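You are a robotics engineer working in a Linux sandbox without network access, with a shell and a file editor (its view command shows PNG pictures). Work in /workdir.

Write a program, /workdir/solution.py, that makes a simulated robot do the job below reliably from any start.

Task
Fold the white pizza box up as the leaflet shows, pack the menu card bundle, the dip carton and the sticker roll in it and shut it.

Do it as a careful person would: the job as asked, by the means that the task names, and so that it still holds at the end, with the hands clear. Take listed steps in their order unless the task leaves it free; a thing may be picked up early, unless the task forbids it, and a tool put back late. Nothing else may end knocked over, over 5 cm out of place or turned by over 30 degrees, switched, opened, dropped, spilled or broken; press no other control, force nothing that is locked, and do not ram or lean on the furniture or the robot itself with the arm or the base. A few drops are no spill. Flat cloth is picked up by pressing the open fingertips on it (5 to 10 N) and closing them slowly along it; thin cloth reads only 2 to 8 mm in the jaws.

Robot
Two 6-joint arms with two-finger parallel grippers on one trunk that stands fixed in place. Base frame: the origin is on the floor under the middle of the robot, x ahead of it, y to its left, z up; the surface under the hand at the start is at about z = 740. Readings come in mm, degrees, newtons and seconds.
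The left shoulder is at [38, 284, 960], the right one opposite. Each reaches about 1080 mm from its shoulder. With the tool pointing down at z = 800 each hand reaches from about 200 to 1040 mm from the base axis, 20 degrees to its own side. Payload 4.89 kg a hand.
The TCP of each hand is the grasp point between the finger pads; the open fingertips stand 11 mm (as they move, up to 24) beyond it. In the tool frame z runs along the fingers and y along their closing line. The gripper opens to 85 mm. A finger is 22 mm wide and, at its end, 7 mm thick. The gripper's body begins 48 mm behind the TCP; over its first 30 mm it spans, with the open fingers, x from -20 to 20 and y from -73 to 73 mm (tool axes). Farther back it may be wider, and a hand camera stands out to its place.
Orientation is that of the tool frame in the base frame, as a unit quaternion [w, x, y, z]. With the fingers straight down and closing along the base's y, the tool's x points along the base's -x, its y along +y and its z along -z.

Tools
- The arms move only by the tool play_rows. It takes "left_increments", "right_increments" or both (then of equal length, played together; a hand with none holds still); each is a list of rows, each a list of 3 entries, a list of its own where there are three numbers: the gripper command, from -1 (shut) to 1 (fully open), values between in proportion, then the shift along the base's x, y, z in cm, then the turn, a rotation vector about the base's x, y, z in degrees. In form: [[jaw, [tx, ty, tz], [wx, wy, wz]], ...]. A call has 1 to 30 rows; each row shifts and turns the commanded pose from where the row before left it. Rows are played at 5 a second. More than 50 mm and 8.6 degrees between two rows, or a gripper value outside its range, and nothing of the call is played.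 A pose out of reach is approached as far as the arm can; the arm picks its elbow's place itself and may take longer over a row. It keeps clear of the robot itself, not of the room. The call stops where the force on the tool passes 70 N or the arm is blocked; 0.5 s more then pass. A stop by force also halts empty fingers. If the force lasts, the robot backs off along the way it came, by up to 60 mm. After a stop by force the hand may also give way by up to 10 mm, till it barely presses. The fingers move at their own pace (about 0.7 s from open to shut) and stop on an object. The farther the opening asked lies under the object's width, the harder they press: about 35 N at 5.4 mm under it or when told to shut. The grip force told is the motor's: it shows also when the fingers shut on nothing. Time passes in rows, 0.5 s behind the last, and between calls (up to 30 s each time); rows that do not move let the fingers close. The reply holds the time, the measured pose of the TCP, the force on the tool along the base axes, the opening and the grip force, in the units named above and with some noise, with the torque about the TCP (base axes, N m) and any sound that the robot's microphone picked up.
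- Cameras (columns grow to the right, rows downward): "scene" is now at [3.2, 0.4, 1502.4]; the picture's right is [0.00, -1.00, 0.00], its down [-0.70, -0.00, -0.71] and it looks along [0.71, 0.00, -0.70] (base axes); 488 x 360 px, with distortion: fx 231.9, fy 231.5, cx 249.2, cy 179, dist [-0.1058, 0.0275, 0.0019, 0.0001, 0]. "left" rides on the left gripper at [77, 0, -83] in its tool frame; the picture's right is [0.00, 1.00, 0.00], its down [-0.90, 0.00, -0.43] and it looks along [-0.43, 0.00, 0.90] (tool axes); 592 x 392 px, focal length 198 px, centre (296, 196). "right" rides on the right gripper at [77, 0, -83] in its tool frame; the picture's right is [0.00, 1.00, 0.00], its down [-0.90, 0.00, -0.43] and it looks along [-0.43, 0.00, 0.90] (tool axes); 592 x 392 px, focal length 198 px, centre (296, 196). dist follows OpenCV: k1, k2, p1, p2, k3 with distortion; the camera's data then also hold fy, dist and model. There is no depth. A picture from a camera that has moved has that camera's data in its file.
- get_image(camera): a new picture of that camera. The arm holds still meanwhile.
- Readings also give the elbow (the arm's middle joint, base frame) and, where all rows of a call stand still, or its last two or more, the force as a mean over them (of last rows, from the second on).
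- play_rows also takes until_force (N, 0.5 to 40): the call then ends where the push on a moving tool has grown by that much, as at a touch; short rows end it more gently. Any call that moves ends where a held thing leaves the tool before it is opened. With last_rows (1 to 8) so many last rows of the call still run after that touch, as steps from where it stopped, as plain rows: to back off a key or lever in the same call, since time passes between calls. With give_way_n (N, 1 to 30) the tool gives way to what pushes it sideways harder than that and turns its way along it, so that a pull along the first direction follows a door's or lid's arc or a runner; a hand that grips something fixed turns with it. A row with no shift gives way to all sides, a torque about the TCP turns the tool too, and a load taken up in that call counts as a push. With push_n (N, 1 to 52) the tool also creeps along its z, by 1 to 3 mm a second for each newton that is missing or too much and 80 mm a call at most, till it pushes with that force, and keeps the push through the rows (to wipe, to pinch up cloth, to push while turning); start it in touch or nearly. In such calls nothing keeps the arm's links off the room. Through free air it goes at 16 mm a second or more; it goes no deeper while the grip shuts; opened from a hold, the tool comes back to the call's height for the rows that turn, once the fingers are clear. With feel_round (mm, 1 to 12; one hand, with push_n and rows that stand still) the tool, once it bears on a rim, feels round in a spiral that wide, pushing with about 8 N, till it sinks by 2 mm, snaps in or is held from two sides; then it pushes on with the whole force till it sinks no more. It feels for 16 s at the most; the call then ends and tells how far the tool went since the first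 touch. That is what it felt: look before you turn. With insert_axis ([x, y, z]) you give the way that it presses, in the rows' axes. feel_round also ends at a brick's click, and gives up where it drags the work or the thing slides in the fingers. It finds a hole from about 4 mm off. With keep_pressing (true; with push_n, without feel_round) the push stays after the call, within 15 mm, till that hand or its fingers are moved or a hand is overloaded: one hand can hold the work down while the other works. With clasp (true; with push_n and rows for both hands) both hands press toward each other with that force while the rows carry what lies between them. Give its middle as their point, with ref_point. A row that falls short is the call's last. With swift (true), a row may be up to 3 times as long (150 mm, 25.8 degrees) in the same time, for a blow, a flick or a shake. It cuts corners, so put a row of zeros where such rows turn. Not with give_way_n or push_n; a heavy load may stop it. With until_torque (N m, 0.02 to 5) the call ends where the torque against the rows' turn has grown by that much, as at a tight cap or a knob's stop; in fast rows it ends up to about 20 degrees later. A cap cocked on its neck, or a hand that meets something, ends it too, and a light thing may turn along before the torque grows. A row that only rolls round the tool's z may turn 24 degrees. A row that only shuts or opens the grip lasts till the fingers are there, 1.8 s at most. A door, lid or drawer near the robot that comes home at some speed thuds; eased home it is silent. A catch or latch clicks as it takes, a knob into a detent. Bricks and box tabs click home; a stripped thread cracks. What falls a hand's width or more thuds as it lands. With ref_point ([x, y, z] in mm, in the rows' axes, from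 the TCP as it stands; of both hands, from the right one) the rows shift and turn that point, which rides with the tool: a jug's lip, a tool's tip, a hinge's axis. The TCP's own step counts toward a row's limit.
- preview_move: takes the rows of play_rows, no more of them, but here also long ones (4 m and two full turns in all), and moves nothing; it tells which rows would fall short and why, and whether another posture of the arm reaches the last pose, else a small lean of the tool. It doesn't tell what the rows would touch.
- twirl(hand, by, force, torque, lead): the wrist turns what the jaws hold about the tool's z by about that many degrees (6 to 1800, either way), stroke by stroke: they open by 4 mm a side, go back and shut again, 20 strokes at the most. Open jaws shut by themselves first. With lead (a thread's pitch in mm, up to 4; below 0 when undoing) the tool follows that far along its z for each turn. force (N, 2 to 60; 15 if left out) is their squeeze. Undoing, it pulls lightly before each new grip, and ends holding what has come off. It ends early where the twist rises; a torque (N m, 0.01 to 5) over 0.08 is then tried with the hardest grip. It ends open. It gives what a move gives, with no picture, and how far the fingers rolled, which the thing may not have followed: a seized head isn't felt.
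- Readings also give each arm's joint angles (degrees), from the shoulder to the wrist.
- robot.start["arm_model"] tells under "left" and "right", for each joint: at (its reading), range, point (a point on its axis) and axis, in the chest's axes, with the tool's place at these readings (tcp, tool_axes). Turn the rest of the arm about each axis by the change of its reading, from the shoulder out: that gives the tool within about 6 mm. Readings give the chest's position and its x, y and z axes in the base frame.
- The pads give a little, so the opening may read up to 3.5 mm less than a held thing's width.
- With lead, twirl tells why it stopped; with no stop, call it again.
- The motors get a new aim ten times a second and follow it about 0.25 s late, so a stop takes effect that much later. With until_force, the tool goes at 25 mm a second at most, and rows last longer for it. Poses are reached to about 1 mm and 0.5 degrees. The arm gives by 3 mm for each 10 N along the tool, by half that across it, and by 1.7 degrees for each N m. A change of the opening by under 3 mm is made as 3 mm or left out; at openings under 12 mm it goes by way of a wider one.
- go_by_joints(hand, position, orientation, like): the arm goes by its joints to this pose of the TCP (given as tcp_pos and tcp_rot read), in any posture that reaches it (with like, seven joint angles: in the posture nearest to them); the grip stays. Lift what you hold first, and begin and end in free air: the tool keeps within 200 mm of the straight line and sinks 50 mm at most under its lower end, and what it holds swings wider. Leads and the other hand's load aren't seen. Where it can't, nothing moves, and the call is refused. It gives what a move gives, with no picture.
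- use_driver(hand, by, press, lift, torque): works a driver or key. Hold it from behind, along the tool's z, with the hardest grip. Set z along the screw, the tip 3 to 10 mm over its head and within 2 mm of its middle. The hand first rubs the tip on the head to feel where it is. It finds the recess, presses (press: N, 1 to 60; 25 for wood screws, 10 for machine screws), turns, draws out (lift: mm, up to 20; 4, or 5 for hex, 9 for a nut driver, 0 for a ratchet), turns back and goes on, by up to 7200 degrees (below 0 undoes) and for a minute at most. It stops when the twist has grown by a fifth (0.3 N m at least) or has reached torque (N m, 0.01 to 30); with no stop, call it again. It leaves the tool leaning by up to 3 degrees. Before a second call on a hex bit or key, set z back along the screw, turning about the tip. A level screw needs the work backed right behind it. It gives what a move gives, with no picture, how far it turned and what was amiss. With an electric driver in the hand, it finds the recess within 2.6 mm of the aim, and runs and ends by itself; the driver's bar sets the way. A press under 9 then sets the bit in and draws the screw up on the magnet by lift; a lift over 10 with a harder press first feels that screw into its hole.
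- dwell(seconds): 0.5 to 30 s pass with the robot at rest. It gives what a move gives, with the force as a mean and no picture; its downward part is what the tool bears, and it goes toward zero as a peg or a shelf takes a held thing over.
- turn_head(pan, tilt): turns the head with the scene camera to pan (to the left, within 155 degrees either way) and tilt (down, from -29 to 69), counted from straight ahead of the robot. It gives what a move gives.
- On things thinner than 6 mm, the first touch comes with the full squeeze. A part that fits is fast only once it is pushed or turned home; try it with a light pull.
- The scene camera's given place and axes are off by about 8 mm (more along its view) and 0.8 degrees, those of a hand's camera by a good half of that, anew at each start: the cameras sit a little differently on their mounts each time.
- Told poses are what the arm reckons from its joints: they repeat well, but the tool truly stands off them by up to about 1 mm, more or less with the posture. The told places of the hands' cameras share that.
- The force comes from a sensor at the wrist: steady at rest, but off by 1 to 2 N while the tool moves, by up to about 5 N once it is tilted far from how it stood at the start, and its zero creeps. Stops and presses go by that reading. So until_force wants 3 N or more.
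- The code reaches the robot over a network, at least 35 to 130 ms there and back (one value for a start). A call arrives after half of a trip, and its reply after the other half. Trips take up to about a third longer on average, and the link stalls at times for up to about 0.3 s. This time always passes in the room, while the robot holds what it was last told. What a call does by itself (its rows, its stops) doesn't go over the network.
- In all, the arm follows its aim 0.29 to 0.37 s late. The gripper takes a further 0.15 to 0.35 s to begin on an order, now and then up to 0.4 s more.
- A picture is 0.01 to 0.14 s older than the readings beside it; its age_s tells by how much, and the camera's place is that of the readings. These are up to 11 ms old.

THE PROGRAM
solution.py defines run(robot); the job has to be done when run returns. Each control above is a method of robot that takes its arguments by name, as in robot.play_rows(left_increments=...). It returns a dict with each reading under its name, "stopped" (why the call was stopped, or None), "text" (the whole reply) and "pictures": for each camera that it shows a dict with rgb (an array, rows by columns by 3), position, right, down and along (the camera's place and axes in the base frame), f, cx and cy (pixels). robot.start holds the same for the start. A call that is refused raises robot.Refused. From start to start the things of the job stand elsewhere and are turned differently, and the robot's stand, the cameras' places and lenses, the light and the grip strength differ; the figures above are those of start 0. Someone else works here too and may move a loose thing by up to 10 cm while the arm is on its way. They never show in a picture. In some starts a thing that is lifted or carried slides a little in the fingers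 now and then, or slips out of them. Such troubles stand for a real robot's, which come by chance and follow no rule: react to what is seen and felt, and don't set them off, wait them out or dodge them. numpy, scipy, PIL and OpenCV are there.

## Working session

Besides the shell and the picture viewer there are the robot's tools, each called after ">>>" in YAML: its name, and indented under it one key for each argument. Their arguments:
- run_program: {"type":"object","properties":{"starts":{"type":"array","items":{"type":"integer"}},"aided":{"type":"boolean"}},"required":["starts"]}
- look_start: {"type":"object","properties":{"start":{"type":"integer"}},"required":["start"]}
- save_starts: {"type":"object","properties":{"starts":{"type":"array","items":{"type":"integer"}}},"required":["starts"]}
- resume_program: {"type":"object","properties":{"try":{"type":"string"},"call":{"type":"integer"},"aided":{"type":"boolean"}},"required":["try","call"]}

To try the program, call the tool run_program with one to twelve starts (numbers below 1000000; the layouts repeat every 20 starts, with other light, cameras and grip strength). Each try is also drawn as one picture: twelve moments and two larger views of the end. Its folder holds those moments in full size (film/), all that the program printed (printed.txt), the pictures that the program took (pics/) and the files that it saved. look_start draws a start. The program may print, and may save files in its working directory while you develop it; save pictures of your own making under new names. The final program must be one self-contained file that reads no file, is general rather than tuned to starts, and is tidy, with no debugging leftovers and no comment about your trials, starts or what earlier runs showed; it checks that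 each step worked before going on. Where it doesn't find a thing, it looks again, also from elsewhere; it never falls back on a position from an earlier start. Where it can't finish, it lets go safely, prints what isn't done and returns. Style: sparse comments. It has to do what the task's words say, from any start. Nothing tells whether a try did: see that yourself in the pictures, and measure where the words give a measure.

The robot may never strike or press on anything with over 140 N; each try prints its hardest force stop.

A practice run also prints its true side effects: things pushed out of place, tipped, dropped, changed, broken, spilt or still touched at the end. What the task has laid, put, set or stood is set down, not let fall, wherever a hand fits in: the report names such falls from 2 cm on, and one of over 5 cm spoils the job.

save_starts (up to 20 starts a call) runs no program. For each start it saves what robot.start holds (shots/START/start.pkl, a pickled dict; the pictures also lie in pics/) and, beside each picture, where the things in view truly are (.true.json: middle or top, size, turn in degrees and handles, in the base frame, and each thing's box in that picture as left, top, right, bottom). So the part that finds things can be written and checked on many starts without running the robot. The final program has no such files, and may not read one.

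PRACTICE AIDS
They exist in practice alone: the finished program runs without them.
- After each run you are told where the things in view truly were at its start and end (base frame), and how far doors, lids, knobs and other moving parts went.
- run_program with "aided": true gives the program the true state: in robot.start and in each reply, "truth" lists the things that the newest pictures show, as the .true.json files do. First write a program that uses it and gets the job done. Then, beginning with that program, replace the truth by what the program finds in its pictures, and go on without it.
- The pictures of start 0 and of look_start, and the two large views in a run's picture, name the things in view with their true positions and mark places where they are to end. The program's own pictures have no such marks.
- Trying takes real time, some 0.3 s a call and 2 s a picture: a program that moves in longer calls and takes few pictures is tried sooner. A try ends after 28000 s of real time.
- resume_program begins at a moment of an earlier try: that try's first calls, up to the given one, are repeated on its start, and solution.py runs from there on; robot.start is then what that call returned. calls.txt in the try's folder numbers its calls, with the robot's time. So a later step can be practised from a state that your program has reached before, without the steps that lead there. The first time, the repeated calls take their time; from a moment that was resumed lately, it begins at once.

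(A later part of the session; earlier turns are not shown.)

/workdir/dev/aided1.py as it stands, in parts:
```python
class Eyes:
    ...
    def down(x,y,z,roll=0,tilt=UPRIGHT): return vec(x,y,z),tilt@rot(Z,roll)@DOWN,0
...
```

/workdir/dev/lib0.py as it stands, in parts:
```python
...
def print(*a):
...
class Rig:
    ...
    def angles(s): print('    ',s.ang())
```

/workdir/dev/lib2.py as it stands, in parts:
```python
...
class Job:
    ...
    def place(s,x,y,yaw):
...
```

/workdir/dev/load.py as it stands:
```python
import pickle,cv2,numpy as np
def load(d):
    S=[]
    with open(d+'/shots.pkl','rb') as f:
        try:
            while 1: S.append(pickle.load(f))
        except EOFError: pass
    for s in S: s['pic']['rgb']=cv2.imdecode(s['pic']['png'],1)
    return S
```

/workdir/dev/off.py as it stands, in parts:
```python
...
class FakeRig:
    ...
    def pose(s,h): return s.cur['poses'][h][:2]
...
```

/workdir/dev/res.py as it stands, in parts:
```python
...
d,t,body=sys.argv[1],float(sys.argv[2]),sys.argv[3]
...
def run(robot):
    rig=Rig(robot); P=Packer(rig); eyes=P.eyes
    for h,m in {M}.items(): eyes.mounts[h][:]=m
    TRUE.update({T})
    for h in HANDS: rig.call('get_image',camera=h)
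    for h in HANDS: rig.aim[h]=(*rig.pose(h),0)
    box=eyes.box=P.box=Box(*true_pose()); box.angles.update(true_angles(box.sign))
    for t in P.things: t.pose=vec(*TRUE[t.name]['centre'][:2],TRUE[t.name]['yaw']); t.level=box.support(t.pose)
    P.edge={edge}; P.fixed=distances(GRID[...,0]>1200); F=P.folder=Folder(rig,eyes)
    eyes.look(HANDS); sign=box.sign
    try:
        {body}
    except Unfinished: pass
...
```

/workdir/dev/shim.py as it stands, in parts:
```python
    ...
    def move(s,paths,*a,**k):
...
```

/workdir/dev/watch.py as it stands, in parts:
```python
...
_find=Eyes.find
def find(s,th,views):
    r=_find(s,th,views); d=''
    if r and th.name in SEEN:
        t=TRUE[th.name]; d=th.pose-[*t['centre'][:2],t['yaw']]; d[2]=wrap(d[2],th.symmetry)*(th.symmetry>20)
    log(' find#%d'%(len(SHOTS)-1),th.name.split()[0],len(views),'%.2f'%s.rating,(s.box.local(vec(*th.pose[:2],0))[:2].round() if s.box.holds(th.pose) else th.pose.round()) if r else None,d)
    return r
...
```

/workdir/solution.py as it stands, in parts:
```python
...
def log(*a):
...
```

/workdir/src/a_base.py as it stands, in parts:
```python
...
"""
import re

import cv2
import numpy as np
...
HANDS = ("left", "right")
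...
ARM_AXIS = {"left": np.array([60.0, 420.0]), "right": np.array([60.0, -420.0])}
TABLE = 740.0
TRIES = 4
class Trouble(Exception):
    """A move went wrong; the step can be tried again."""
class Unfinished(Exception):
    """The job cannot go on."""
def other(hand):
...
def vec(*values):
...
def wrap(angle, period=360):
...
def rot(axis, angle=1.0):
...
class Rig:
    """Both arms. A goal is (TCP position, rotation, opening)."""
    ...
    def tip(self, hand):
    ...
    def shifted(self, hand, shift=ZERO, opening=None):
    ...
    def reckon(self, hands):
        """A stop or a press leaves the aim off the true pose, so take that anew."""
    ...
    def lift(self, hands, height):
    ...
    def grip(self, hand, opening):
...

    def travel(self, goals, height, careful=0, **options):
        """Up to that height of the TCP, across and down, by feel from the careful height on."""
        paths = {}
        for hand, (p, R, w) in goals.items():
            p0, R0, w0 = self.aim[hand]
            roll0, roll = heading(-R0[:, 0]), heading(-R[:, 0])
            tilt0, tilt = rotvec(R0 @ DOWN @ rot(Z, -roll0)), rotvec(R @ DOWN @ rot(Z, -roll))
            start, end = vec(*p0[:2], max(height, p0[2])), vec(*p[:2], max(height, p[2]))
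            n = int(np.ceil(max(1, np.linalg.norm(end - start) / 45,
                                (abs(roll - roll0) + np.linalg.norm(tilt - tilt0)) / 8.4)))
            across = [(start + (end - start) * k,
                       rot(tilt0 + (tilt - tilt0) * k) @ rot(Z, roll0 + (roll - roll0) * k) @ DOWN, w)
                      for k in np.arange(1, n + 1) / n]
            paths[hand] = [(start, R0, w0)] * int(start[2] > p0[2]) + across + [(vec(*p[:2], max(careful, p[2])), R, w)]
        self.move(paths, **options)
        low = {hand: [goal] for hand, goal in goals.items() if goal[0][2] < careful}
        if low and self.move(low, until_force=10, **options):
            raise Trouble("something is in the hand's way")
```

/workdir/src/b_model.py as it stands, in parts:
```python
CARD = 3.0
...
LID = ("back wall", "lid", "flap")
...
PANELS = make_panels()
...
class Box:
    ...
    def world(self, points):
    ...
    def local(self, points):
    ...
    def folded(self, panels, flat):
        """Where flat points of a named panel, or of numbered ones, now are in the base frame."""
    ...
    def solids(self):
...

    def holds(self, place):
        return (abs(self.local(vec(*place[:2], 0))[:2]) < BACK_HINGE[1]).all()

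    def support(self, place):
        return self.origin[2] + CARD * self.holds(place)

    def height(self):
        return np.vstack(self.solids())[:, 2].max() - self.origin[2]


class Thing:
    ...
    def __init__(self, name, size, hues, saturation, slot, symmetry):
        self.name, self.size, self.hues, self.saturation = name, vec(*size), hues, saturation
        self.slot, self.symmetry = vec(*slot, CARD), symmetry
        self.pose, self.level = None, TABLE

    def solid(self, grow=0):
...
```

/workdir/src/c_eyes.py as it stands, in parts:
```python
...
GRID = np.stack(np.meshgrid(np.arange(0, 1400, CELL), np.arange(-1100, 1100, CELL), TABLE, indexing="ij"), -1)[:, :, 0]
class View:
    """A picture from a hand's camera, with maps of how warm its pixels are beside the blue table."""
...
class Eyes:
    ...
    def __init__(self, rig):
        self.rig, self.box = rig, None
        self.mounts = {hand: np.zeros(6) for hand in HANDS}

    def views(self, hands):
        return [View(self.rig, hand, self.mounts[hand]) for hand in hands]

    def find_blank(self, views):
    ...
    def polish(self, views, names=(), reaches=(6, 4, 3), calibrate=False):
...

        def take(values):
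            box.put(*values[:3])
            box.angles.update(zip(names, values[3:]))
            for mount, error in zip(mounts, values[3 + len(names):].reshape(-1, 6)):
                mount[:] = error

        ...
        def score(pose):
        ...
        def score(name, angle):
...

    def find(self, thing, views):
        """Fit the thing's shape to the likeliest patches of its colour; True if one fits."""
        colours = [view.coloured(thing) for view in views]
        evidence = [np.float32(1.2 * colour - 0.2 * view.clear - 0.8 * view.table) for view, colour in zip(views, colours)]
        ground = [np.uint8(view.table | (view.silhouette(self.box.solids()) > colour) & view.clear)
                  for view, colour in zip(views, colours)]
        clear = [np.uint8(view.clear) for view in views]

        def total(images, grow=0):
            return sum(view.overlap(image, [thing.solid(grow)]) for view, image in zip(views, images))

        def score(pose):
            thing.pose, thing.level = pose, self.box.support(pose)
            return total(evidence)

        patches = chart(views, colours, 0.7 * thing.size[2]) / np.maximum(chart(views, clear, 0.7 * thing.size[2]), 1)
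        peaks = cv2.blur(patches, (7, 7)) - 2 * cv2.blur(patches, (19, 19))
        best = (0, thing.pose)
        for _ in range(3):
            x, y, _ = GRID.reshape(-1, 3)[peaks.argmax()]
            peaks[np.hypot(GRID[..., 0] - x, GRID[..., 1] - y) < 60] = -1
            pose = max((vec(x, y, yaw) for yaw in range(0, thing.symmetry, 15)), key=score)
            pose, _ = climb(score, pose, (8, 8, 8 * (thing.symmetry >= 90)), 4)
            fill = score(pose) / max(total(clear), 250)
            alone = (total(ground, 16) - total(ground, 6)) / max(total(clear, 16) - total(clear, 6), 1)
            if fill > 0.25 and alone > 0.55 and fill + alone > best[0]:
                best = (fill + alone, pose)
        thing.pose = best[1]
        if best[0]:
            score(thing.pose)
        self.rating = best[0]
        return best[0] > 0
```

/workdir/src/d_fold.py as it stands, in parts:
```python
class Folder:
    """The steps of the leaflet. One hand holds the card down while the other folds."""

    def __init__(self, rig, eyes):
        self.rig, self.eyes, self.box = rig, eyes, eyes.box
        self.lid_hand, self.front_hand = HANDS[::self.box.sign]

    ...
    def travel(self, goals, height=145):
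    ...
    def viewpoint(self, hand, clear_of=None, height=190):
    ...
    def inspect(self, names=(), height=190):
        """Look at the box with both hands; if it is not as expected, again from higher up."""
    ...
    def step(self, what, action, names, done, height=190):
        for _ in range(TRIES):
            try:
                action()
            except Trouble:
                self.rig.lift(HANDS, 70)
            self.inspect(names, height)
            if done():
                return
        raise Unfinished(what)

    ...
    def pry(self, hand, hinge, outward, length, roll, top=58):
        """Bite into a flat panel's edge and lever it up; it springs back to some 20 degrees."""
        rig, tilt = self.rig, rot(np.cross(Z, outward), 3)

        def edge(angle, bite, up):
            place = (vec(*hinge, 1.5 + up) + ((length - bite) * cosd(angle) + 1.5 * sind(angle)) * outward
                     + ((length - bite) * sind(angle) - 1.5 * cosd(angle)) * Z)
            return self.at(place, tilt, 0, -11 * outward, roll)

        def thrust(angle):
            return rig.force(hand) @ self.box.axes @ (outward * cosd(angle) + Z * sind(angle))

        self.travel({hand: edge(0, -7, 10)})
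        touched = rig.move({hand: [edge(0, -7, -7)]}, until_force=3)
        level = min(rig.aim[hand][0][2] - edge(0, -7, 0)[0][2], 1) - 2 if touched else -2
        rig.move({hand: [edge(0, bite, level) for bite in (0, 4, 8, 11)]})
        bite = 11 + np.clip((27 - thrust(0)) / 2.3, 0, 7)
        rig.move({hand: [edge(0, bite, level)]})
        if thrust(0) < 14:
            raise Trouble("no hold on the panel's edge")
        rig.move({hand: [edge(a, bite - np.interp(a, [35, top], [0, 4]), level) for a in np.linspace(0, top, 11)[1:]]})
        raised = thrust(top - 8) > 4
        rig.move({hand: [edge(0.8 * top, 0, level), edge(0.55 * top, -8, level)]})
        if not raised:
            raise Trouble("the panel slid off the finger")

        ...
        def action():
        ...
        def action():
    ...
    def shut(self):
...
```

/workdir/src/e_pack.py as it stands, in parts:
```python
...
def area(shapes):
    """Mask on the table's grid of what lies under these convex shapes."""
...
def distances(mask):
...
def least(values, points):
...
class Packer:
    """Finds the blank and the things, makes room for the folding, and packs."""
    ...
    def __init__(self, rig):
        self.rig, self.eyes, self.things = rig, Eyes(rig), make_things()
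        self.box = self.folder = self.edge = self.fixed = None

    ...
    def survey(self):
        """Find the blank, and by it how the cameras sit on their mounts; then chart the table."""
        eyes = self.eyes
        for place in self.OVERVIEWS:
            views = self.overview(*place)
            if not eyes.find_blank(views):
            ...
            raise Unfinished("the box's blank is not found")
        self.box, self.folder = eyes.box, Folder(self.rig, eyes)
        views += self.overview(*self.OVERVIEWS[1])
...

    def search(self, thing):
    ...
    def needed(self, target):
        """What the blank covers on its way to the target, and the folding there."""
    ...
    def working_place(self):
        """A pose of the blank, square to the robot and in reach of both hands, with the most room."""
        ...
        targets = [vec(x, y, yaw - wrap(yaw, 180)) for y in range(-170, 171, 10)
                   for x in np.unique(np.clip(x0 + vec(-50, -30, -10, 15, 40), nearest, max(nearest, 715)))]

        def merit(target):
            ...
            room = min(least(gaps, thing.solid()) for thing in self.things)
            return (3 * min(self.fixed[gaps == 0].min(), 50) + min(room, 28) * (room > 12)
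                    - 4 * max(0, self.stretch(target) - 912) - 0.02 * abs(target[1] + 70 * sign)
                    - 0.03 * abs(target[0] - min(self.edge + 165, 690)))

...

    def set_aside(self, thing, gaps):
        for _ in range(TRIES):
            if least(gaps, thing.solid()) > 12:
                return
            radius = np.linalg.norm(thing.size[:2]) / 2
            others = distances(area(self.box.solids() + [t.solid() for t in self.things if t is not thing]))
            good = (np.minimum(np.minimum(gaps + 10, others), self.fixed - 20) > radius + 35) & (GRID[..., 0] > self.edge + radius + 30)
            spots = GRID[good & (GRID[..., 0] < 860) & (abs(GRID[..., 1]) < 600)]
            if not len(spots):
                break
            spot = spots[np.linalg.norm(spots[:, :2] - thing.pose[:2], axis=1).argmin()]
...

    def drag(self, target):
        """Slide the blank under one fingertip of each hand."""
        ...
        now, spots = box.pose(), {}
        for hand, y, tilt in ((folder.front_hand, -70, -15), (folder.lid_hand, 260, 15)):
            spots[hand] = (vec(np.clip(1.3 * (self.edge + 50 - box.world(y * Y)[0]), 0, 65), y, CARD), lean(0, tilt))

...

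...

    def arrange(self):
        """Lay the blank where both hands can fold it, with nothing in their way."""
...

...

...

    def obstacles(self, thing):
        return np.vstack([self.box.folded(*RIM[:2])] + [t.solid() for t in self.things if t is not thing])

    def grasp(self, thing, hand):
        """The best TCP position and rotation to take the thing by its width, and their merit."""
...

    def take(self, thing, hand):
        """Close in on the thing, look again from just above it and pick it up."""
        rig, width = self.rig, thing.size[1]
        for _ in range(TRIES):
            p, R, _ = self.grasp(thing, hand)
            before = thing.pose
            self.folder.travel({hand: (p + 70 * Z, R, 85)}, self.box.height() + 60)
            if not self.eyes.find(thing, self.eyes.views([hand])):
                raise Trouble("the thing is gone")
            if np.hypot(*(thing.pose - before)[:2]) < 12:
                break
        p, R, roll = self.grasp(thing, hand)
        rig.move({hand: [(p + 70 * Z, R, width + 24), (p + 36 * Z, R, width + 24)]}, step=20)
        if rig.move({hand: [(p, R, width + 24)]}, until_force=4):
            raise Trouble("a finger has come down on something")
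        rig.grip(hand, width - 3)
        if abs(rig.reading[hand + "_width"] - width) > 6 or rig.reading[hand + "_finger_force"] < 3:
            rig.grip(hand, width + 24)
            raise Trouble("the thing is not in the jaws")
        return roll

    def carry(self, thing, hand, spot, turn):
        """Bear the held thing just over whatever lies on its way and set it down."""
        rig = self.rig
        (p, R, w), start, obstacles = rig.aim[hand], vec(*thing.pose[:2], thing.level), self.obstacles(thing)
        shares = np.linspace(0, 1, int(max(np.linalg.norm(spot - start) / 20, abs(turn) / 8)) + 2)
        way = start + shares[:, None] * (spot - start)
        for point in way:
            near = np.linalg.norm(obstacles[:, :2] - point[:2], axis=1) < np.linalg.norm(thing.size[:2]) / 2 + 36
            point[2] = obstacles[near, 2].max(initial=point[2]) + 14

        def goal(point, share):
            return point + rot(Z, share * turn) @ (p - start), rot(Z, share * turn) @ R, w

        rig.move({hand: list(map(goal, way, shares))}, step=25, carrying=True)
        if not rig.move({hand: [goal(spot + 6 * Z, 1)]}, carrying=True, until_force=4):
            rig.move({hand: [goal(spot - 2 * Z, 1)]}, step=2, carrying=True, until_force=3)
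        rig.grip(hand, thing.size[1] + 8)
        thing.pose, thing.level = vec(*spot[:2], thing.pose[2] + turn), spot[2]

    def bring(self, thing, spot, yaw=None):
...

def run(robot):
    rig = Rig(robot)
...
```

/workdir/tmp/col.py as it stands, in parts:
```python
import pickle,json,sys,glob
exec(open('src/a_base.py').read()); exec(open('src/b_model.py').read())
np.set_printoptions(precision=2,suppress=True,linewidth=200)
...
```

```bash
cd /workdir && python - <<'E'
s=open('src/d_fold.py').read()
old=s[s.index("        self.travel({hand: edge(0, -7, 10)})"):s.index("        rig.move({hand: [edge(0, bite, level) for bite in (0, 4, 8, 11)]})")]
new='''        def feel(bite):
            touched = rig.move({hand: [edge(0, bite, -7)]}, until_force=3)
            return rig.pose(hand)[0][2] - edge(0, bite, 0)[0][2] if touched else None

        self.travel({hand: edge(0, -7, 10)})
        level = feel(-7)
        if level is not None and level > -2:
            level = min(level, 1) - 2
        else:
            # No table under the finger: it has to come in above the table's edge, yet below the card's top.
            rig.move({hand: [edge(0, -7, 10), edge(0, 34, 10)]})
            level = np.clip(feel(34) or 0, 1.5, 4.5) - 2.4
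            rig.move({hand: [edge(0, 34, 10), edge(0, -7, 10), edge(0, -7, level)]})
'''
s=s.replace(old,new)
open('src/d_fold.py','w').write(s)
s=open('src/e_pack.py').read()
s=s.replace('''min(room, 28) * (room > 12)
                    - 4 *''','''(20 + 0.3 * min(room, 30)) * (room > 12)
                    - 8 * (target[0] < self.edge + 158) - 4 *''').replace(''' - 912) - 0.02 * abs(target[1] + 70 * sign)
                    - 0.03''',''' - 912)
                    - 0.02 * abs(target[1] + 70 * sign) - 0.03''').replace('''x0 + vec(-50, -30, -10, 15, 40)''','''x0 + np.arange(-55, 60, 15)''')
open('src/e_pack.py','w').write(s)
E
grep -n -A22 "t487" runs/053_start5/log.txt | cut -c1-150 | sed -e 's/  */ /g'; grep -B3 -A5 "come down" runs/053_start1/log.txt | cut -c1-150 | sed -e 's/  */ /g'; dev/res.py 053_start3 294 'trace(["near wing","lid"],box); globals().update(TRIES=1); F.fold("near wing", F.front_hand, (45, 220), (-82, 225), -X, 44, 176, 94, aside=50 * Y)'
```

```text
17:look#41 t487 q0.94 [618. 92. 180.] [-0.1 0.7 0.1] bw20(18) lid-5(-3) flap51(53)
18- find#43 menu 1 1.70 [710. 379. 111.] [-1. 0. 0.]
19- grip left 51.0 54.0 19.3 z2.3 [-0.3 -0.2 1.2]
20- grip left 62.0 62.5 0.0 z7.8 [-0.2 -0.4 0.8]
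21-look#44 t514 q0.93 [618. 92. 180.] [-0.1 0.8 0.2]
22- find#47 menu 2 1.71 [ 1. 51.] [-0.5 0. -1. ]
23- find#48 dip 1 1.80 [ 632. -351. 40.] [-0.5 0. 1. ]
24- grip right 47.0 49.5 7.0 z9.1 [0. 0.5 0.9]
25- grip right 58.0 58.0 0.1 z14.0 [ 0.5 0.3 -0.1]
26-look#49 t543 q0.93 [618. 92. 179.] [-0.2 0.8 0.1]
27- find#52 dip 2 1.84 [-38. -25.] [-1. 0. 0.5]
28- find#53 sticker 1 1.69 [ 832. -350. 0.] [0. 0.5 0. ]
29- grip right 49.0 52.0 18.7 z6.2 [0.2 0.3 1.1]
30-STOP 558.5 stopped in row 18 (right hand): the held thing left the tool; the commanded pose is now the measured one
31-TROUBLE stopped in row 18 (right hand): the held thing left the tool; the commanded pose is now the measured one
32-look#54 t561 q0.93 [618. 92. 180.] [-0.2 0.8 0.2]
33- find#57 sticker 2 1.73 [ 752. -132. 0.] [-1. 1. 0.]
34- find#59 menu 2 1.72 [ 0. 51.] [-1. -0.5 -0.5]
35- find#59 dip 2 1.82 [-38. -26.] [-1. 1. 0.]
36- find#59 sticker 2 1.75 [ 753. -133. 0.] [0. 0. 0.]
37- find#60 sticker 1 1.70 [ 753. -133. 0.] [0. 0. 0.]
38- grip right 49.0 52.0 19.2 z6.6 [-0.1 0.6 0.6]
39- grip right 60.0 60.5 0.2 z11.9 [0.4 0.1 0.4]
look#51 t586 q0.94 [618. 3. 358.] [ 0.5 -0.5 0. ]
 find#54 dip 2 1.84 [-39. -25.] [ 0. -1.5 1. ]
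 find#55 sticker 1 1.61 [ 808. -380. 0.] [ 0.5 0.5 -0. ]
TROUBLE a finger has come down on something
look#56 t599 q0.95 [618. 3. 358.] [ 0.6 -0.6 -0. ]
 find#59 sticker 2 1.50 [ 777. -432. 0.] [ 2. -1.5 -0. ]
 find#61 menu 2 1.73 [-3. 51.] [-1. 0. 1.]
 find#61 dip 2 1.84 [-39. -24.] [ 0.5 -0.5 0.5]
 find#61 sticker 2 1.47 [ 776. -432. 0.] [ 1. -1. -0.]
1234 solution.py
['165 293.2 s get_image', '166 293.3 s get_image']
```

>>> resume_program:
  try: "053_start3"
  call: 166
  aided: true

```text
start 3: the program ran to its end; ended at 344 s after 31 calls; force stops 0; side effects: none; picture: runs/055_start3/film.png
truly, at the start (base frame, mm): white pizza box middle [557.0, 7.0, 741.0], turned 0.0 degrees; menu card bundle middle [640.0, 438.0, 749.0], turned -67.0 degrees; white pizza box inside top [557.0, 8.0, 743.0], turned 0.0 degrees; dip carton middle [514.0, -328.0, 752.0], turned -14.0 degrees; sticker roll middle [740.0, -170.0, 751.0], turned 114.0 degrees; white pizza box inner wall middle [557.0, -171.0, 741.0], turned to -0.0 degrees (shut 90.0, open 0.0); white pizza box wall top middle [557.0, -141.0, 741.0], turned to -0.0 degrees (shut 90.0, open 0.0); white pizza box front wall middle [557.0, -112.0, 741.0], turned to -0.0 degrees (shut 90.0, open 0.0); white pizza box left front ear middle [444.0, -110.0, 741.0], turned to -0.0 degrees (shut 90.0, open 0.0); white pizza box right front ear middle [670.0, -111.0, 741.0], turned to -0.0 degrees (shut 90.0, open 0.0); white pizza box right lid wing middle [661.0, 241.0, 741.0], turned to 0.0 degrees (shut 90.0, open 0.0); white pizza box lid middle [558.0, 238.0, 741.0], turned to 0.0 degrees (shut 90.0, open 0.0); white pizza box lid flap middle [559.0, 346.0, 741.0], turned to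 0.0 degrees (shut 90.0, open 0.0); white pizza box right back ear middle [671.0, 124.0, 741.0], turned to 0.0 degrees (shut 90.0, open 0.0); leaflet middle [879.0, 122.0, 873.0], turned -92.0 degrees; white pizza box back wall middle [558.0, 125.0, 741.0], turned to -0.0 degrees (shut 90.0, open 0.0)
truly, at the end (base frame, mm): white pizza box middle [536.0, -24.0, 742.0], turned 2.0 degrees; menu card bundle middle [640.0, 438.0, 749.0], turned -67.0 degrees; white pizza box inside top [536.0, -22.0, 743.0], turned 2.0 degrees; dip carton middle [514.0, -328.0, 752.0], turned -14.0 degrees; sticker roll middle [740.0, -170.0, 751.0], turned 114.0 degrees; white pizza box wall top middle [539.0, -112.0, 794.0], turned to 92.0 degrees (shut 90.0, open 0.0); white pizza box right side middle [623.0, -22.0, 768.0], turned to 89.6 degrees (shut 90.0, open 0.0); white pizza box right front ear middle [596.0, -111.0, 768.0], turned to 89.6 degrees (shut 90.0, open 0.0); white pizza box inner wall middle [538.0, -109.0, 768.0], turned to 87.2 degrees (shut 90.0, open 0.0); white pizza box front wall middle [539.0, -116.0, 768.0], turned to 89.5 degrees (shut 90.0, open 0.0); white pizza box left front ear middle [481.0, -114.0, 768.0], turned to 89.6 degrees (shut 90.0, open 0.0); white pizza box lid middle [530.0, 207.0, 741.0], turned to 0.0 degrees (shut 90.0, open 0.0); white pizza box right lid wing middle [632.0, 213.0, 742.0], turned to 0.3 degrees (shut 90.0, open 0.0); white pizza box right back ear middle [591.0, 69.0, 768.0], turned to 82.7 degrees (shut 90.0, open 0.0); white pizza box left side middle [449.0, -26.0, 768.0], turned to 89.6 degrees (shut 90.0, open 0.0); white pizza box left lid wing middle [451.0, 209.0, 762.0], turned to 100.5 degrees (shut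 90.0, open 0.0)
truly, parts that move: white pizza box inner wall turns from 90 (shut) to 0 (open) degrees: -0 at the start, -0 to 87.2 on the way, 87.2 at the end; white pizza box wall top turns from 90 (shut) to 0 (open) degrees: -0 at the start, -0 to 92 on the way, 92 at the end; white pizza box front wall turns from 90 (shut) to 0 (open) degrees: -0 at the start, -0 to 89.5 on the way, 89.5 at the end; white pizza box left front ear turns from 90 (shut) to 0 (open) degrees: -0 at the start, -0 to 89.6 on the way, 89.6 at the end; white pizza box right front ear turns from 90 (shut) to 0 (open) degrees: -0 at the start, -0 to 89.6 on the way, 89.6 at the end; white pizza box right lid wing turns from 90 (shut) to 0 (open) degrees: 0 at the start, 0 to 0.3 on the way, 0.3 at the end; white pizza box lid turns from 90 (shut) to 0 (open) degrees: 0 at the start, 0 to 0.1 on the way, 0 at the end; white pizza box lid flap turns from 90 (shut) to 0 (open) degrees: 0 at the start, 0 to 0.1 on the way, 0.1 at the end
```

```bash
cd /workdir && dev/last | tail -21 | head -14
```

```text
t302 r [ 45 221 5] F[1 1 2] w0 nw=0 lid=0 box [0 0] 0
t303 r [ 45 221 3] F[-3 3 47] w0 nw=0 lid=0 box [0 0] 0
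t305 l [ 35 361 190] F[ 0 -1 0] w0 nw=0 lid=0 box [0 0] 0
t308 l [-144 225 65] F[0 0 0] w0 nw=0 lid=0 box [ 0 -1] 0
t310 l [-144 224 9] F[ 0 -1 0] w0 nw=0 lid=0 box [ 0 -1] 0
t312 l [-144 225 -8] F[ 0 -1 0] w0 nw=0 lid=0 box [ 0 -1] 0
t313 l [-103 225 9] F[-1 -1 -1] w0 nw=0 lid=0 box [ 0 -1] 0
t314 l [-102 225 3] F[-1 0 2] w0 nw=0 lid=0 box [ 0 -1] 0
t316 l [-145 225 0] F[ 0 -1 0] w0 nw=0 lid=0 box [ 0 -1] 0
t317 l [-135 225 0] F[-25 0 4] w0 nw=-0 lid=0 box [ 3 -1] 0
t318 l [-135 225 0] F[-25 0 4] w0 nw=-0 lid=0 box [ 3 -1] 0
t321 l [-118 225 34] F[-16 2 10] w0 nw=50 lid=0 box [ 3 -1] 0
t322 l [-139 225 28] F[ 0 -1 -1] w0 nw=21 lid=0 box [ 3 -1] 0
t326 l [-61 274 7] F[0 0 4] w0 nw=170 lid=0 box [ 3 -1] 0
```

```bash
cd /workdir && python - <<'E'
s=open('src/a_base.py').read()
s=s.replace('''    def travel(self, goals, height, careful=0, **options):''','''    def holding(self, hand):
        return self.reading[hand + "_width"] > self.aim[hand][2] + 1.2 and self.reading[hand + "_finger_force"] > 2

    def let_go(self):
        self.reckon(HANDS)
        for hand in filter(self.holding, HANDS):
            self.grip(hand, min(self.reading[hand + "_width"] + 30, 85))
        self.lift(HANDS, 70)

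    def travel(self, goals, height, careful=0, **options):''')
open('src/a_base.py','w').write(s)

s=open('src/b_model.py').read()
old=s[s.index("    def holds(self, place):"):s.index("    def height(self):")]
s=s.replace(old,'''    def support(self, place):
        """Height of the table, or of the floor, back wall or open lid at that place."""
        x, y, _ = self.local(vec(*place[:2], 0))
        _, along, up = self.local(np.array([self.folded(name, PANELS[name][1][0]) for name in ("front wall", *LID)])).T
        return self.origin[2] + (np.interp(y, along, up + CARD / 2, 0, 0) if abs(x) < 86 else 0)

''')
s=s.replace("self.pose, self.level = None, TABLE","self.pose, self.level, self.fallen = None, TABLE, False")
open('src/b_model.py','w').write(s)

s=open('src/c_eyes.py').read()
s=s.replace("        self.rig, self.box = rig, None\n","        self.rig, self.box, self.latest = rig, None, []\n")
s=s.replace('''        return [View(self.rig, hand, self.mounts[hand]) for hand in hands]
''','''        self.latest = [View(self.rig, hand, self.mounts[hand]) for hand in hands]
        return list(self.latest)
''')
s=s.replace('''    def find(self, thing, views):
        """Fit the thing's shape to the likeliest patches of its colour; True if one fits."""''','''    def find(self, thing, views, within=None):
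        """Fit the thing's shape to patches of its colour, within that far of its last place; True if one fits."""''')
s=s.replace('''        best = (0, thing.pose)
        for _ in range(3):''','''        if within:
            peaks[np.linalg.norm(GRID[..., :2] - thing.pose[:2], axis=2) > within] = -2
        best = (0, thing.pose, thing.level)
        for _ in range(3):''')
s=s.replace('''                best = (fill + alone, pose)
        thing.pose = best[1]
        if best[0]:
            score(thing.pose)
''','''                best = (fill + alone, pose, thing.level)
        thing.pose, thing.level = best[1:]
''')
open('src/c_eyes.py','w').write(s)

s=open('src/d_fold.py').read()
s=s.replace('''    def __init__(self, rig, eyes):
        self.rig, self.eyes, self.box = rig, eyes, eyes.box
''','''    def __init__(self, rig, eyes, make_room):
        self.rig, self.eyes, self.box, self.make_room = rig, eyes, eyes.box, make_room
''')
s=s.replace('''        for _ in range(TRIES):
            try:
                action()
            except Trouble:
                self.rig.lift(HANDS, 70)
            self.inspect(names, height)
''','''        for _ in range(TRIES):
            self.make_room()
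            try:
                action()
            except Trouble:
                self.rig.let_go()
            self.inspect(names, height)
''')
open('src/d_fold.py','w').write(s)

s=open('src/e_pack.py').read()
s=s.replace("self.box = self.folder = self.edge = self.fixed = None","self.box = self.folder = self.edge = self.fixed = self.target = None")
s=s.replace("Folder(self.rig, eyes)","Folder(self.rig, eyes, self.make_room)")
a=s.index("    def set_aside("); b=s.index("    def drag(")
s=s[:a]+'''    def set_aside(self, thing, gaps):
        radius = np.linalg.norm(thing.size[:2]) / 2
        others = distances(area(self.box.solids() + [t.solid() for t in self.things if t is not thing]))
        room = np.minimum(np.minimum(gaps + 10, others), self.fixed - 20)
        spots = GRID[(room > radius + 35) & (GRID[..., 0] > self.edge + radius + 30) & (GRID[..., 0] < 860) & (abs(GRID[..., 1]) < 600)]
        if not len(spots):
            raise Unfinished(f"the {thing.name} lies in the way")
        self.bring(thing, spots[np.linalg.norm(spots[:, :2] - thing.pose[:2], axis=1).argmin()])

'''+s[b:]
s=s.replace('''((folder.front_hand, -70, -15), (folder.lid_hand, 260, 15))''','''((folder.front_hand, -35, -12), (folder.lid_hand, 260, 15))''').replace("0, 65), y, CARD)","0, 58), y, CARD)")
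a=s.index("    def arrange("); b=s.index("    def obstacles(")
s=s[:a]+'''    def make_room(self, exactly=False):
        """Keep the box where both hands can fold it, with nothing in their way."""
        box, loose = self.box, [thing for thing in self.things if not self.packed(thing)]
        for _ in range(3 * TRIES):
            for thing in loose:
                self.eyes.find(thing, self.eyes.latest, 130)
            off = self.target - box.pose()
            placed = max(np.hypot(*off[:2]) / 10, abs(off[2]) / 2.5) < (1 if exactly else 3) or box.angles["back wall"] > 8
            gaps = self.needed(box.pose() if placed else self.target)
            in_the_way = [thing for thing in loose if least(gaps, thing.solid()) <= (4 if placed else 12)]
            if in_the_way:
                self.set_aside(in_the_way[0], gaps)
            elif placed:
                return
            else:
                exactly = True
                try:
                    self.drag(self.target)
                except Trouble:
                    self.rig.let_go()
                self.folder.inspect()
        raise Unfinished("the box does not lie where it can be folded")

    def arrange(self):
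        self.target = self.working_place()
        self.folder.inspect()
        self.make_room(exactly=True)

'''+s[b:]
a=s.index("    def take("); b=s.index("def run(")
s=s[:a]+'''    def take(self, thing, hand):
        """Close in on the thing, look again from just above it and grip it; returns the hand's roll."""
        rig, width = self.rig, thing.size[1]
        for _ in range(TRIES):
            p, R, _ = self.grasp(thing, hand)
            before = thing.pose
            self.folder.travel({hand: (p + 70 * Z, R, 85)}, self.box.height() + 60)
            if not self.eyes.find(thing, self.eyes.views([hand]), 130):
                raise Trouble(f"the {thing.name} is gone")
            if np.hypot(*(thing.pose - before)[:2]) < 12:
                break
        p, R, roll = self.grasp(thing, hand)
        rig.move({hand: [(p + 70 * Z, R, width + 24), (p + 45 * Z, R, width + 24)]}, step=20)
        if rig.move({hand: [(p, R, width + 24)]}, step=3, until_force=3.5):
            if not thing.fallen:
                raise Trouble("a finger has come down on something")
            rig.lift([hand], 3)
        rig.grip(hand, width - 3)
        if not rig.holding(hand) or rig.reading[hand + "_width"] > width + 7:
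            raise Trouble(f"the {thing.name} is not in the jaws")
        thing.level += rig.aim[hand][0][2] - p[2]
        return roll

    def carry(self, thing, hand, spot, turn):
        """Bear the held thing to above the spot, just clear of whatever lies on its way."""
        rig = self.rig
        (p, R, w), start, obstacles = rig.aim[hand], vec(*thing.pose[:2], thing.level), self.obstacles(thing)
        shares = np.linspace(0, 1, int(max(np.linalg.norm(spot - start) / 20, abs(turn) / 8)) + 2)
        way = start + shares[:, None] * (spot - start)
        for point in way:
            near = np.linalg.norm(obstacles[:, :2] - point[:2], axis=1) < np.linalg.norm(thing.size[:2]) / 2 + 36
            point[2] = obstacles[near, 2].max(initial=point[2]) + 14
        goals = [(point + rot(Z, share * turn) @ (p - start), rot(Z, share * turn) @ R, w) for point, share in zip(way, shares)]
        thing.fallen = True
        rig.move({hand: goals}, step=25, carrying=True)
        thing.pose, thing.level = vec(*spot[:2], thing.pose[2] + turn), spot[2]
        self.set_down(hand, way[-1, 2] - spot[2])
        thing.fallen = False

    def set_down(self, hand, height):
        """Lower what the hand holds by about that much, till it bears, and open."""
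        rig = self.rig
        if not rig.move({hand: [rig.shifted(hand, (7 - height) * Z)]}, carrying=True, until_force=4):
            rig.move({hand: [rig.shifted(hand, -22 * Z)]}, step=2, carrying=True, until_force=3)
        if not rig.holding(hand):
            raise Trouble("the thing has slipped out")
        rig.grip(hand, rig.reading[hand + "_width"] + 8)

    def bring(self, thing, spot, yaw=None):
        """One try at moving the thing; it is looked for afterward, wherever it has got to."""
        rig, eyes, folder = self.rig, self.eyes, self.folder
        hand = min(HANDS, key=lambda h: np.linalg.norm(thing.pose[:2] - ARM_AXIS[h]))
        idle, side = other(hand), 1 if hand == folder.lid_hand else -1
        beside = side * min(side * self.box.local(vec(*place[:2], 0))[1] for place in (thing.pose, spot))
        try:
            folder.travel({idle: folder.viewpoint(idle, beside - 110 * side)}, self.box.height() + 70)
            roll = self.take(thing, hand)
            self.carry(thing, hand, spot, 0 if yaw is None else wrap(yaw, 180) - roll)
        except Trouble:
            rig.reckon([hand])
            if rig.holding(hand):
                self.set_down(hand, max(rig.tip(hand)[2] - TABLE - 15, 7))
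            rig.grip(hand, max(rig.aim[hand][2], thing.size[1] + 16))
        rig.lift([hand], 75)
        folder.inspect(LID[:2] * int(thing.fallen))
        if not (eyes.find(thing, eyes.latest, 130) or eyes.find(thing, eyes.latest)):
            self.search(thing)

    def packed(self, thing):
        """Inside, and clear of where the wings and the flap come down."""
        x, y, _ = self.box.local(thing.solid()).T
        return abs(x).max() < 71 and y.min() > -68 and y.max() < 86

    def pack(self):
        for tries_left in range(3 * TRIES, -1, -1):
            seen = [thing for thing in self.things if self.eyes.find(thing, self.eyes.latest, 130)]
            fallen = [thing for thing in self.things if thing.fallen and tries_left]
            todo = fallen + [thing for thing in self.things if thing not in seen or not self.packed(thing)]
            if not todo:
                return
            self.bring(todo[0], self.box.world(todo[0].slot), self.box.yaw)
        raise Unfinished("not all three things are in the box")


def run(robot):
    rig = Rig(robot)
    packer = Packer(rig)
    try:
        packer.survey()
        packer.arrange()
        folder = packer.folder
        for step in (folder.sides, folder.ears, folder.front, folder.wings_and_flap, folder.back_wall, packer.pack, folder.shut):
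            step()
        print("The box is folded, packed and shut.")
    except (Unfinished, Trouble, robot.Refused) as reason:
        print(f"Not done: {reason}.")
        with suppress(Trouble, robot.Refused):
            rig.let_go()
'''
open('src/e_pack.py','w').write(s)
s=open('src/a_base.py').read().replace("import re\n","import re\nfrom contextlib import suppress\n",1); open('src/a_base.py','w').write(s)

s=open('dev/watch.py').read()
s=s.replace("def find(s,th,views):\n    r=_find(s,th,views); d=''","def find(s,th,views,within=None):\n    was=th.pose; r=_find(s,th,views,within); d=''")
s=s.replace("    log(' find#","    moved=r and (was is None or np.hypot(*(th.pose-was)[:2])>8)\n    if moved and was is not None: log('MOVED',th.name.split()[0],was.round(),th.pose.round(),'level %.0f'%(th.level-740),d)\n    if moved or len(views)==1 or not r or s.rating<1.3 or (len(d) and abs(d).max()>4): log(' find#")
s=s.replace("if s.box.holds(th.pose)","if s.box.support(th.pose)>741")
open('dev/watch.py','w').write(s)
s=open('dev/res.py').read().replace("F=P.folder=Folder(rig,eyes)","F=P.folder=Folder(rig,eyes,P.make_room); P.target=box.pose()")
open('dev/res.py','w').write(s)
E
dev/build - && python -m pyflakes solution.py 2>/dev/null | head; python dev/reg.py 053_start3 | head -5
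```

```text
1253 solution.py
053_start3 10 looks, mean q 0.96
  #21 n2 q0.97 [0.5 0.5 0.1] nfe97(90) nbe65(88) ffe90(80)
```

>>> run_program:
  starts: [8,9,11,12]
  aided: true

```text
start 8: the program ran to its end; ended at 650 s after 346 calls; force stops 0; side effects: none; picture: runs/056_start8/film.png
truly, at the start (base frame, mm): white pizza box middle [773.0, -269.0, 741.0], turned 33.0 degrees; menu card bundle middle [690.0, 278.0, 749.0], turned 90.0 degrees; white pizza box inside top [772.0, -268.0, 743.0], turned 33.0 degrees; dip carton middle [726.0, -578.0, 752.0], turned 171.0 degrees; sticker roll middle [587.0, -523.0, 751.0], turned -121.0 degrees; white pizza box lid flap middle [586.0, 14.0, 741.0], turned to 0.0 degrees (shut 90.0, open 0.0); white pizza box right lid wing middle [729.0, -17.0, 741.0], turned to 0.0 degrees (shut 90.0, open 0.0); white pizza box lid middle [646.0, -76.0, 741.0], turned to 0.0 degrees (shut 90.0, open 0.0); white pizza box left lid wing middle [558.0, -130.0, 741.0], turned to 0.0 degrees (shut 90.0, open 0.0); white pizza box right back ear middle [802.0, -109.0, 741.0], turned to 0.0 degrees (shut 90.0, open 0.0); white pizza box back wall middle [708.0, -171.0, 741.0], turned to -0.0 degrees (shut 90.0, open 0.0); white pizza box left back ear middle [614.0, -233.0, 741.0], turned to 0.0 degrees (shut 90.0, open 0.0); white pizza box right side middle [867.0, -207.0, 741.0], turned to -0.0 degrees (shut 90.0, open 0.0); white pizza box left side middle [678.0, -332.0, 741.0], turned to 0.0 degrees (shut 90.0, open 0.0); white pizza box left front ear middle [743.0, -430.0, 741.0], turned to -0.0 degrees (shut 90.0, open 0.0)
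truly, at the end (base frame, mm): white pizza box lid middle [718.0, -96.0, 796.0], turned to 91.3 degrees (shut 90.0, open 0.0); white pizza box wall top middle [720.0, -191.0, 795.0], turned to 89.5 degrees (shut 90.0, open 0.0); white pizza box lid flap middle [719.0, -183.0, 776.0], turned to 88.3 degrees (shut 90.0, open 0.0); white pizza box right side middle [805.0, -101.0, 768.0], turned to 89.3 degrees (shut 90.0, open 0.0); white pizza box inner wall middle [720.0, -188.0, 768.0], turned to 89.7 degrees (shut 90.0, open 0.0); white pizza box front wall middle [720.0, -195.0, 768.0], turned to 89.5 degrees (shut 90.0, open 0.0); white pizza box left lid wing middle [640.0, -101.0, 776.0], turned to 99.6 degrees (shut 90.0, open 0.0); white pizza box back wall middle [717.0, -10.0, 768.0], turned to 87.6 degrees (shut 90.0, open 0.0); white pizza box left side middle [631.0, -104.0, 768.0], turned to 89.3 degrees (shut 90.0, open 0.0); leaflet middle [1100.0, -30.0, 873.0], turned -89.0 degrees
truly, parts that move: white pizza box lid flap turns from 90 (shut) to 0 (open) degrees: 0 at the start, 0 to 110.5 on the way, 88.3 at the end; white pizza box right lid wing turns from 90 (shut) to 0 (open) degrees: 0 at the start, 0 to 170.6 on the way, 100.1 at the end; white pizza box lid turns from 90 (shut) to 0 (open) degrees: 0 at the start, -2.6 to 91.3 on the way, 91.3 at the end; white pizza box left lid wing turns from 90 (shut) to 0 (open) degrees: 0 at the start, 0 to 169.7 on the way, 99.6 at the end; white pizza box right back ear turns from 90 (shut) to 0 (open) degrees: 0 at the start, -37.7 to 151.5 on the way, 89.4 at the end; white pizza box back wall turns from 90 (shut) to 0 (open) degrees: -0 at the start, -0.3 to 90.5 on the way, 87.6 at the end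; white pizza box left back ear turns from 90 (shut) to 0 (open) degrees: 0 at the start, -50.9 to 156.4 on the way, 89.4 at the end; white pizza box right side turns from 90 (shut) to 0 (open) degrees: -0 at the start, -0 to 149.2 on the way, 89.3 at the end
The box is folded, packed and shut.

start 9: the program ran to its end; ended at 627 s after 342 calls; force stops 0; side effects: none; picture: runs/056_start9/film.png
truly, at the start (base frame, mm): white pizza box middle [697.0, 189.0, 741.0], turned -179.0 degrees; menu card bundle middle [703.0, 498.0, 749.0], turned 13.0 degrees; white pizza box inside top [697.0, 187.0, 743.0], turned -179.0 degrees; dip carton middle [840.0, -356.0, 752.0], turned 120.0 degrees; sticker roll middle [635.0, -256.0, 751.0], turned 156.0 degrees; white pizza box right front ear middle [581.0, 304.0, 741.0], turned to -0.0 degrees (shut 90.0, open 0.0); white pizza box front wall middle [694.0, 307.0, 741.0], turned to -0.0 degrees (shut 90.0, open 0.0); white pizza box right side middle [583.0, 187.0, 741.0], turned to 0.0 degrees (shut 90.0, open 0.0); white pizza box wall top middle [694.0, 337.0, 741.0], turned to -0.0 degrees (shut 90.0, open 0.0); white pizza box inner wall middle [693.0, 367.0, 741.0], turned to -0.0 degrees (shut 90.0, open 0.0); white pizza box left front ear middle [807.0, 309.0, 741.0], turned to -0.0 degrees (shut 90.0, open 0.0); white pizza box lid flap middle [704.0, -150.0, 741.0], turned to 0.0 degrees (shut 90.0, open 0.0); white pizza box left side middle [810.0, 191.0, 741.0], turned to 0.0 degrees (shut 90.0, open 0.0); white pizza box right back ear middle [586.0, 69.0, 741.0], turned to 0.0 degrees (shut 90.0, open 0.0); white pizza box back wall middle [699.0, 71.0, 741.0], turned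 to -0.0 degrees (shut 90.0, open 0.0); white pizza box right lid wing middle [599.0, -48.0, 741.0], turned to 0.0 degrees (shut 90.0, open 0.0)
truly, at the end (base frame, mm): white pizza box lid middle [687.0, 168.0, 797.0], turned to 90.8 degrees (shut 90.0, open 0.0); white pizza box wall top middle [687.0, 264.0, 795.0], turned to 89.8 degrees (shut 90.0, open 0.0); white pizza box lid flap middle [687.0, 255.0, 777.0], turned to 88.6 degrees (shut 90.0, open 0.0); white pizza box left side middle [774.0, 175.0, 768.0], turned to 89.3 degrees (shut 90.0, open 0.0); white pizza box inner wall middle [687.0, 260.0, 768.0], turned to 89.5 degrees (shut 90.0, open 0.0); white pizza box front wall middle [687.0, 267.0, 768.0], turned to 89.5 degrees (shut 90.0, open 0.0); white pizza box right lid wing middle [609.0, 172.0, 776.0], turned to 99.2 degrees (shut 90.0, open 0.0); white pizza box right side middle [600.0, 175.0, 768.0], turned to 89.3 degrees (shut 90.0, open 0.0); white pizza box back wall middle [687.0, 82.0, 768.0], turned to 87.5 degrees (shut 90.0, open 0.0); leaflet middle [1018.0, 101.0, 873.0], turned -77.0 degrees
truly, parts that move: white pizza box right front ear turns from 90 (shut) to 0 (open) degrees: -0 at the start, -50.3 to 161.2 on the way, 89.6 at the end; white pizza box front wall turns from 90 (shut) to 0 (open) degrees: -0 at the start, -0 to 90.5 on the way, 89.5 at the end; white pizza box right side turns from 90 (shut) to 0 (open) degrees: 0 at the start, 0 to 152.4 on the way, 89.3 at the end; white pizza box wall top turns from 90 (shut) to 0 (open) degrees: -0 at the start, -0.4 to 91.1 on the way, 89.8 at the end; white pizza box inner wall turns from 90 (shut) to 0 (open) degrees: -0 at the start, -0 to 123.6 on the way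, 89.5 at the end; white pizza box left front ear turns from 90 (shut) to 0 (open) degrees: -0 at the start, -40.5 to 149.8 on the way, 89.6 at the end; white pizza box lid flap turns from 90 (shut) to 0 (open) degrees: 0 at the start, 0 to 109 on the way, 88.6 at the end; white pizza box left side turns from 90 (shut) to 0 (open) degrees: 0 at the start, 0 to 149.9 on the way, 89.3 at the end
The box is folded, packed and shut.

start 11: the program ran to its end; ended at 642 s after 341 calls; force stops 0; side effects: none; picture: runs/056_start11/film.png
truly, at the start (base frame, mm): white pizza box middle [567.0, 61.0, 741.0], turned 179.0 degrees; menu card bundle middle [634.0, 335.0, 749.0], turned -88.0 degrees; white pizza box inside top [567.0, 60.0, 743.0], turned 179.0 degrees; dip carton middle [514.0, -485.0, 752.0], turned 146.0 degrees; sticker roll middle [572.0, -377.0, 751.0], turned 109.0 degrees; white pizza box lid flap middle [563.0, -278.0, 741.0], turned to 0.0 degrees (shut 90.0, open 0.0); white pizza box front wall middle [569.0, 180.0, 741.0], turned to -0.0 degrees (shut 90.0, open 0.0); white pizza box wall top middle [569.0, 210.0, 741.0], turned to -0.0 degrees (shut 90.0, open 0.0); white pizza box right front ear middle [456.0, 180.0, 741.0], turned to -0.0 degrees (shut 90.0, open 0.0); white pizza box inner wall middle [570.0, 239.0, 741.0], turned to -0.0 degrees (shut 90.0, open 0.0); white pizza box right side middle [454.0, 63.0, 741.0], turned to 0.0 degrees (shut 90.0, open 0.0); white pizza box left front ear middle [682.0, 178.0, 741.0], turned to -0.0 degrees (shut 90.0, open 0.0); white pizza box left side middle [681.0, 60.0, 741.0], turned to 0.0 degrees (shut 90.0, open 0.0); white pizza box left lid wing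 middle [667.0, -175.0, 741.0], turned to 0.0 degrees (shut 90.0, open 0.0); white pizza box lid middle [565.0, -170.0, 741.0], turned to 0.0 degrees (shut 90.0, open 0.0); white pizza box back wall middle [566.0, -57.0, 741.0], turned to -0.0 degrees (shut 90.0, open 0.0)
truly, at the end (base frame, mm): white pizza box lid middle [519.0, 63.0, 795.0], turned to 91.8 degrees (shut 90.0, open 0.0); white pizza box wall top middle [526.0, 158.0, 794.0], turned to 92.0 degrees (shut 90.0, open 0.0); white pizza box lid flap middle [525.0, 150.0, 774.0], turned to 87.9 degrees (shut 90.0, open 0.0); white pizza box left side middle [606.0, 64.0, 768.0], turned to 89.5 degrees (shut 90.0, open 0.0); white pizza box inner wall middle [525.0, 154.0, 768.0], turned to 87.2 degrees (shut 90.0, open 0.0); white pizza box front wall middle [526.0, 161.0, 768.0], turned to 89.5 degrees (shut 90.0, open 0.0); white pizza box right lid wing middle [440.0, 72.0, 775.0], turned to 99.1 degrees (shut 90.0, open 0.0); white pizza box right side middle [433.0, 76.0, 768.0], turned to 89.6 degrees (shut 90.0, open 0.0); white pizza box back wall middle [512.0, -23.0, 768.0], turned to 87.6 degrees (shut 90.0, open 0.0); leaflet middle [944.0, -10.0, 873.0], turned -97.0 degrees
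truly, parts that move: white pizza box lid flap turns from 90 (shut) to 0 (open) degrees: 0 at the start, 0 to 110.7 on the way, 87.9 at the end; white pizza box front wall turns from 90 (shut) to 0 (open) degrees: -0 at the start, -0.1 to 90.5 on the way, 89.5 at the end; white pizza box wall top turns from 90 (shut) to 0 (open) degrees: -0 at the start, -0.1 to 93.3 on the way, 92 at the end; white pizza box right front ear turns from 90 (shut) to 0 (open) degrees: -0 at the start, -47.6 to 153.6 on the way, 89.6 at the end; white pizza box inner wall turns from 90 (shut) to 0 (open) degrees: -0 at the start, -0 to 124.5 on the way, 87.2 at the end; white pizza box right side turns from 90 (shut) to 0 (open) degrees: 0 at the start, 0 to 151.6 on the way, 89.6 at the end; white pizza box left front ear turns from 90 (shut) to 0 (open) degrees: -0 at the start, -45 to 149.7 on the way, 89.6 at the end; white pizza box left side turns from 90 (shut) to 0 (open) degrees: 0 at the start, 0 to 151.1 on the way, 89.5 at the end
The box is folded, packed and shut.

start 12: the program ran to its end; ended at 612 s after 338 calls; force stops 0; side effects: none; picture: runs/056_start12/film.png
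truly, at the start (base frame, mm): white pizza box middle [601.0, -23.0, 741.0], turned -12.0 degrees; menu card bundle middle [505.0, 354.0, 749.0], turned 180.0 degrees; white pizza box inside top [602.0, -21.0, 743.0], turned -12.0 degrees; dip carton middle [616.0, -413.0, 752.0], turned -56.0 degrees; sticker roll middle [899.0, -134.0, 751.0], turned -9.0 degrees; white pizza box left lid wing middle [550.0, 228.0, 741.0], turned to 0.0 degrees (shut 90.0, open 0.0); white pizza box lid middle [649.0, 203.0, 741.0], turned to 0.0 degrees (shut 90.0, open 0.0); white pizza box left back ear middle [515.0, 116.0, 741.0], turned to 0.0 degrees (shut 90.0, open 0.0); white pizza box back wall middle [626.0, 93.0, 741.0], turned to -0.0 degrees (shut 90.0, open 0.0); white pizza box lid flap middle [672.0, 309.0, 741.0], turned to 0.0 degrees (shut 90.0, open 0.0); white pizza box right lid wing middle [751.0, 185.0, 741.0], turned to 0.0 degrees (shut 90.0, open 0.0); white pizza box right back ear middle [736.0, 69.0, 741.0], turned to 0.0 degrees (shut 90.0, open 0.0); white pizza box left side middle [491.0, 1.0, 741.0], turned to 0.0 degrees (shut 90.0, open 0.0); white pizza box right front ear middle [687.0, -161.0, 741.0], turned to -0.0 degrees (shut 90.0, open 0.0); white pizza box inner wall middle [564.0, -196.0, 741.0], turned to -0.0 degrees (shut 90.0, open 0.0); white pizza box wall top middle [571.0, -168.0, 741.0], turned to -0.0 degrees (shut 90.0, open 0.0)
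truly, at the end (base frame, mm): white pizza box middle [621.0, -81.0, 741.0], turned -1.0 degrees; menu card bundle middle [620.0, -30.0, 752.0], turned 178.0 degrees; white pizza box inside top [621.0, -80.0, 743.0], turned -1.0 degrees; dip carton middle [582.0, -104.0, 755.0], turned -91.0 degrees; sticker roll middle [899.0, -134.0, 751.0], turned -9.0 degrees
truly, parts that move: white pizza box left lid wing turns from 90 (shut) to 0 (open) degrees: 0 at the start, 0 to 171.3 on the way, 101.2 at the end; white pizza box lid turns from 90 (shut) to 0 (open) degrees: 0 at the start, -2.4 to 0.1 on the way, -2.4 at the end; white pizza box left back ear turns from 90 (shut) to 0 (open) degrees: 0 at the start, -46.2 to 155.6 on the way, 87.1 at the end; white pizza box back wall turns from 90 (shut) to 0 (open) degrees: -0 at the start, -0.9 to 82.9 on the way, 17.6 at the end; white pizza box lid flap turns from 90 (shut) to 0 (open) degrees: 0 at the start, 0 to 96.8 on the way, 53.4 at the end; white pizza box right lid wing turns from 90 (shut) to 0 (open) degrees: 0 at the start, 0 to 171.6 on the way, 101.4 at the end; white pizza box right back ear turns from 90 (shut) to 0 (open) degrees: 0 at the start, -35.9 to 152.4 on the way, 85.4 at the end; white pizza box left side turns from 90 (shut) to 0 (open) degrees: 0 at the start, 0 to 151.3 on the way, 89.6 at the end
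Not done: the sticker roll is not found.
```

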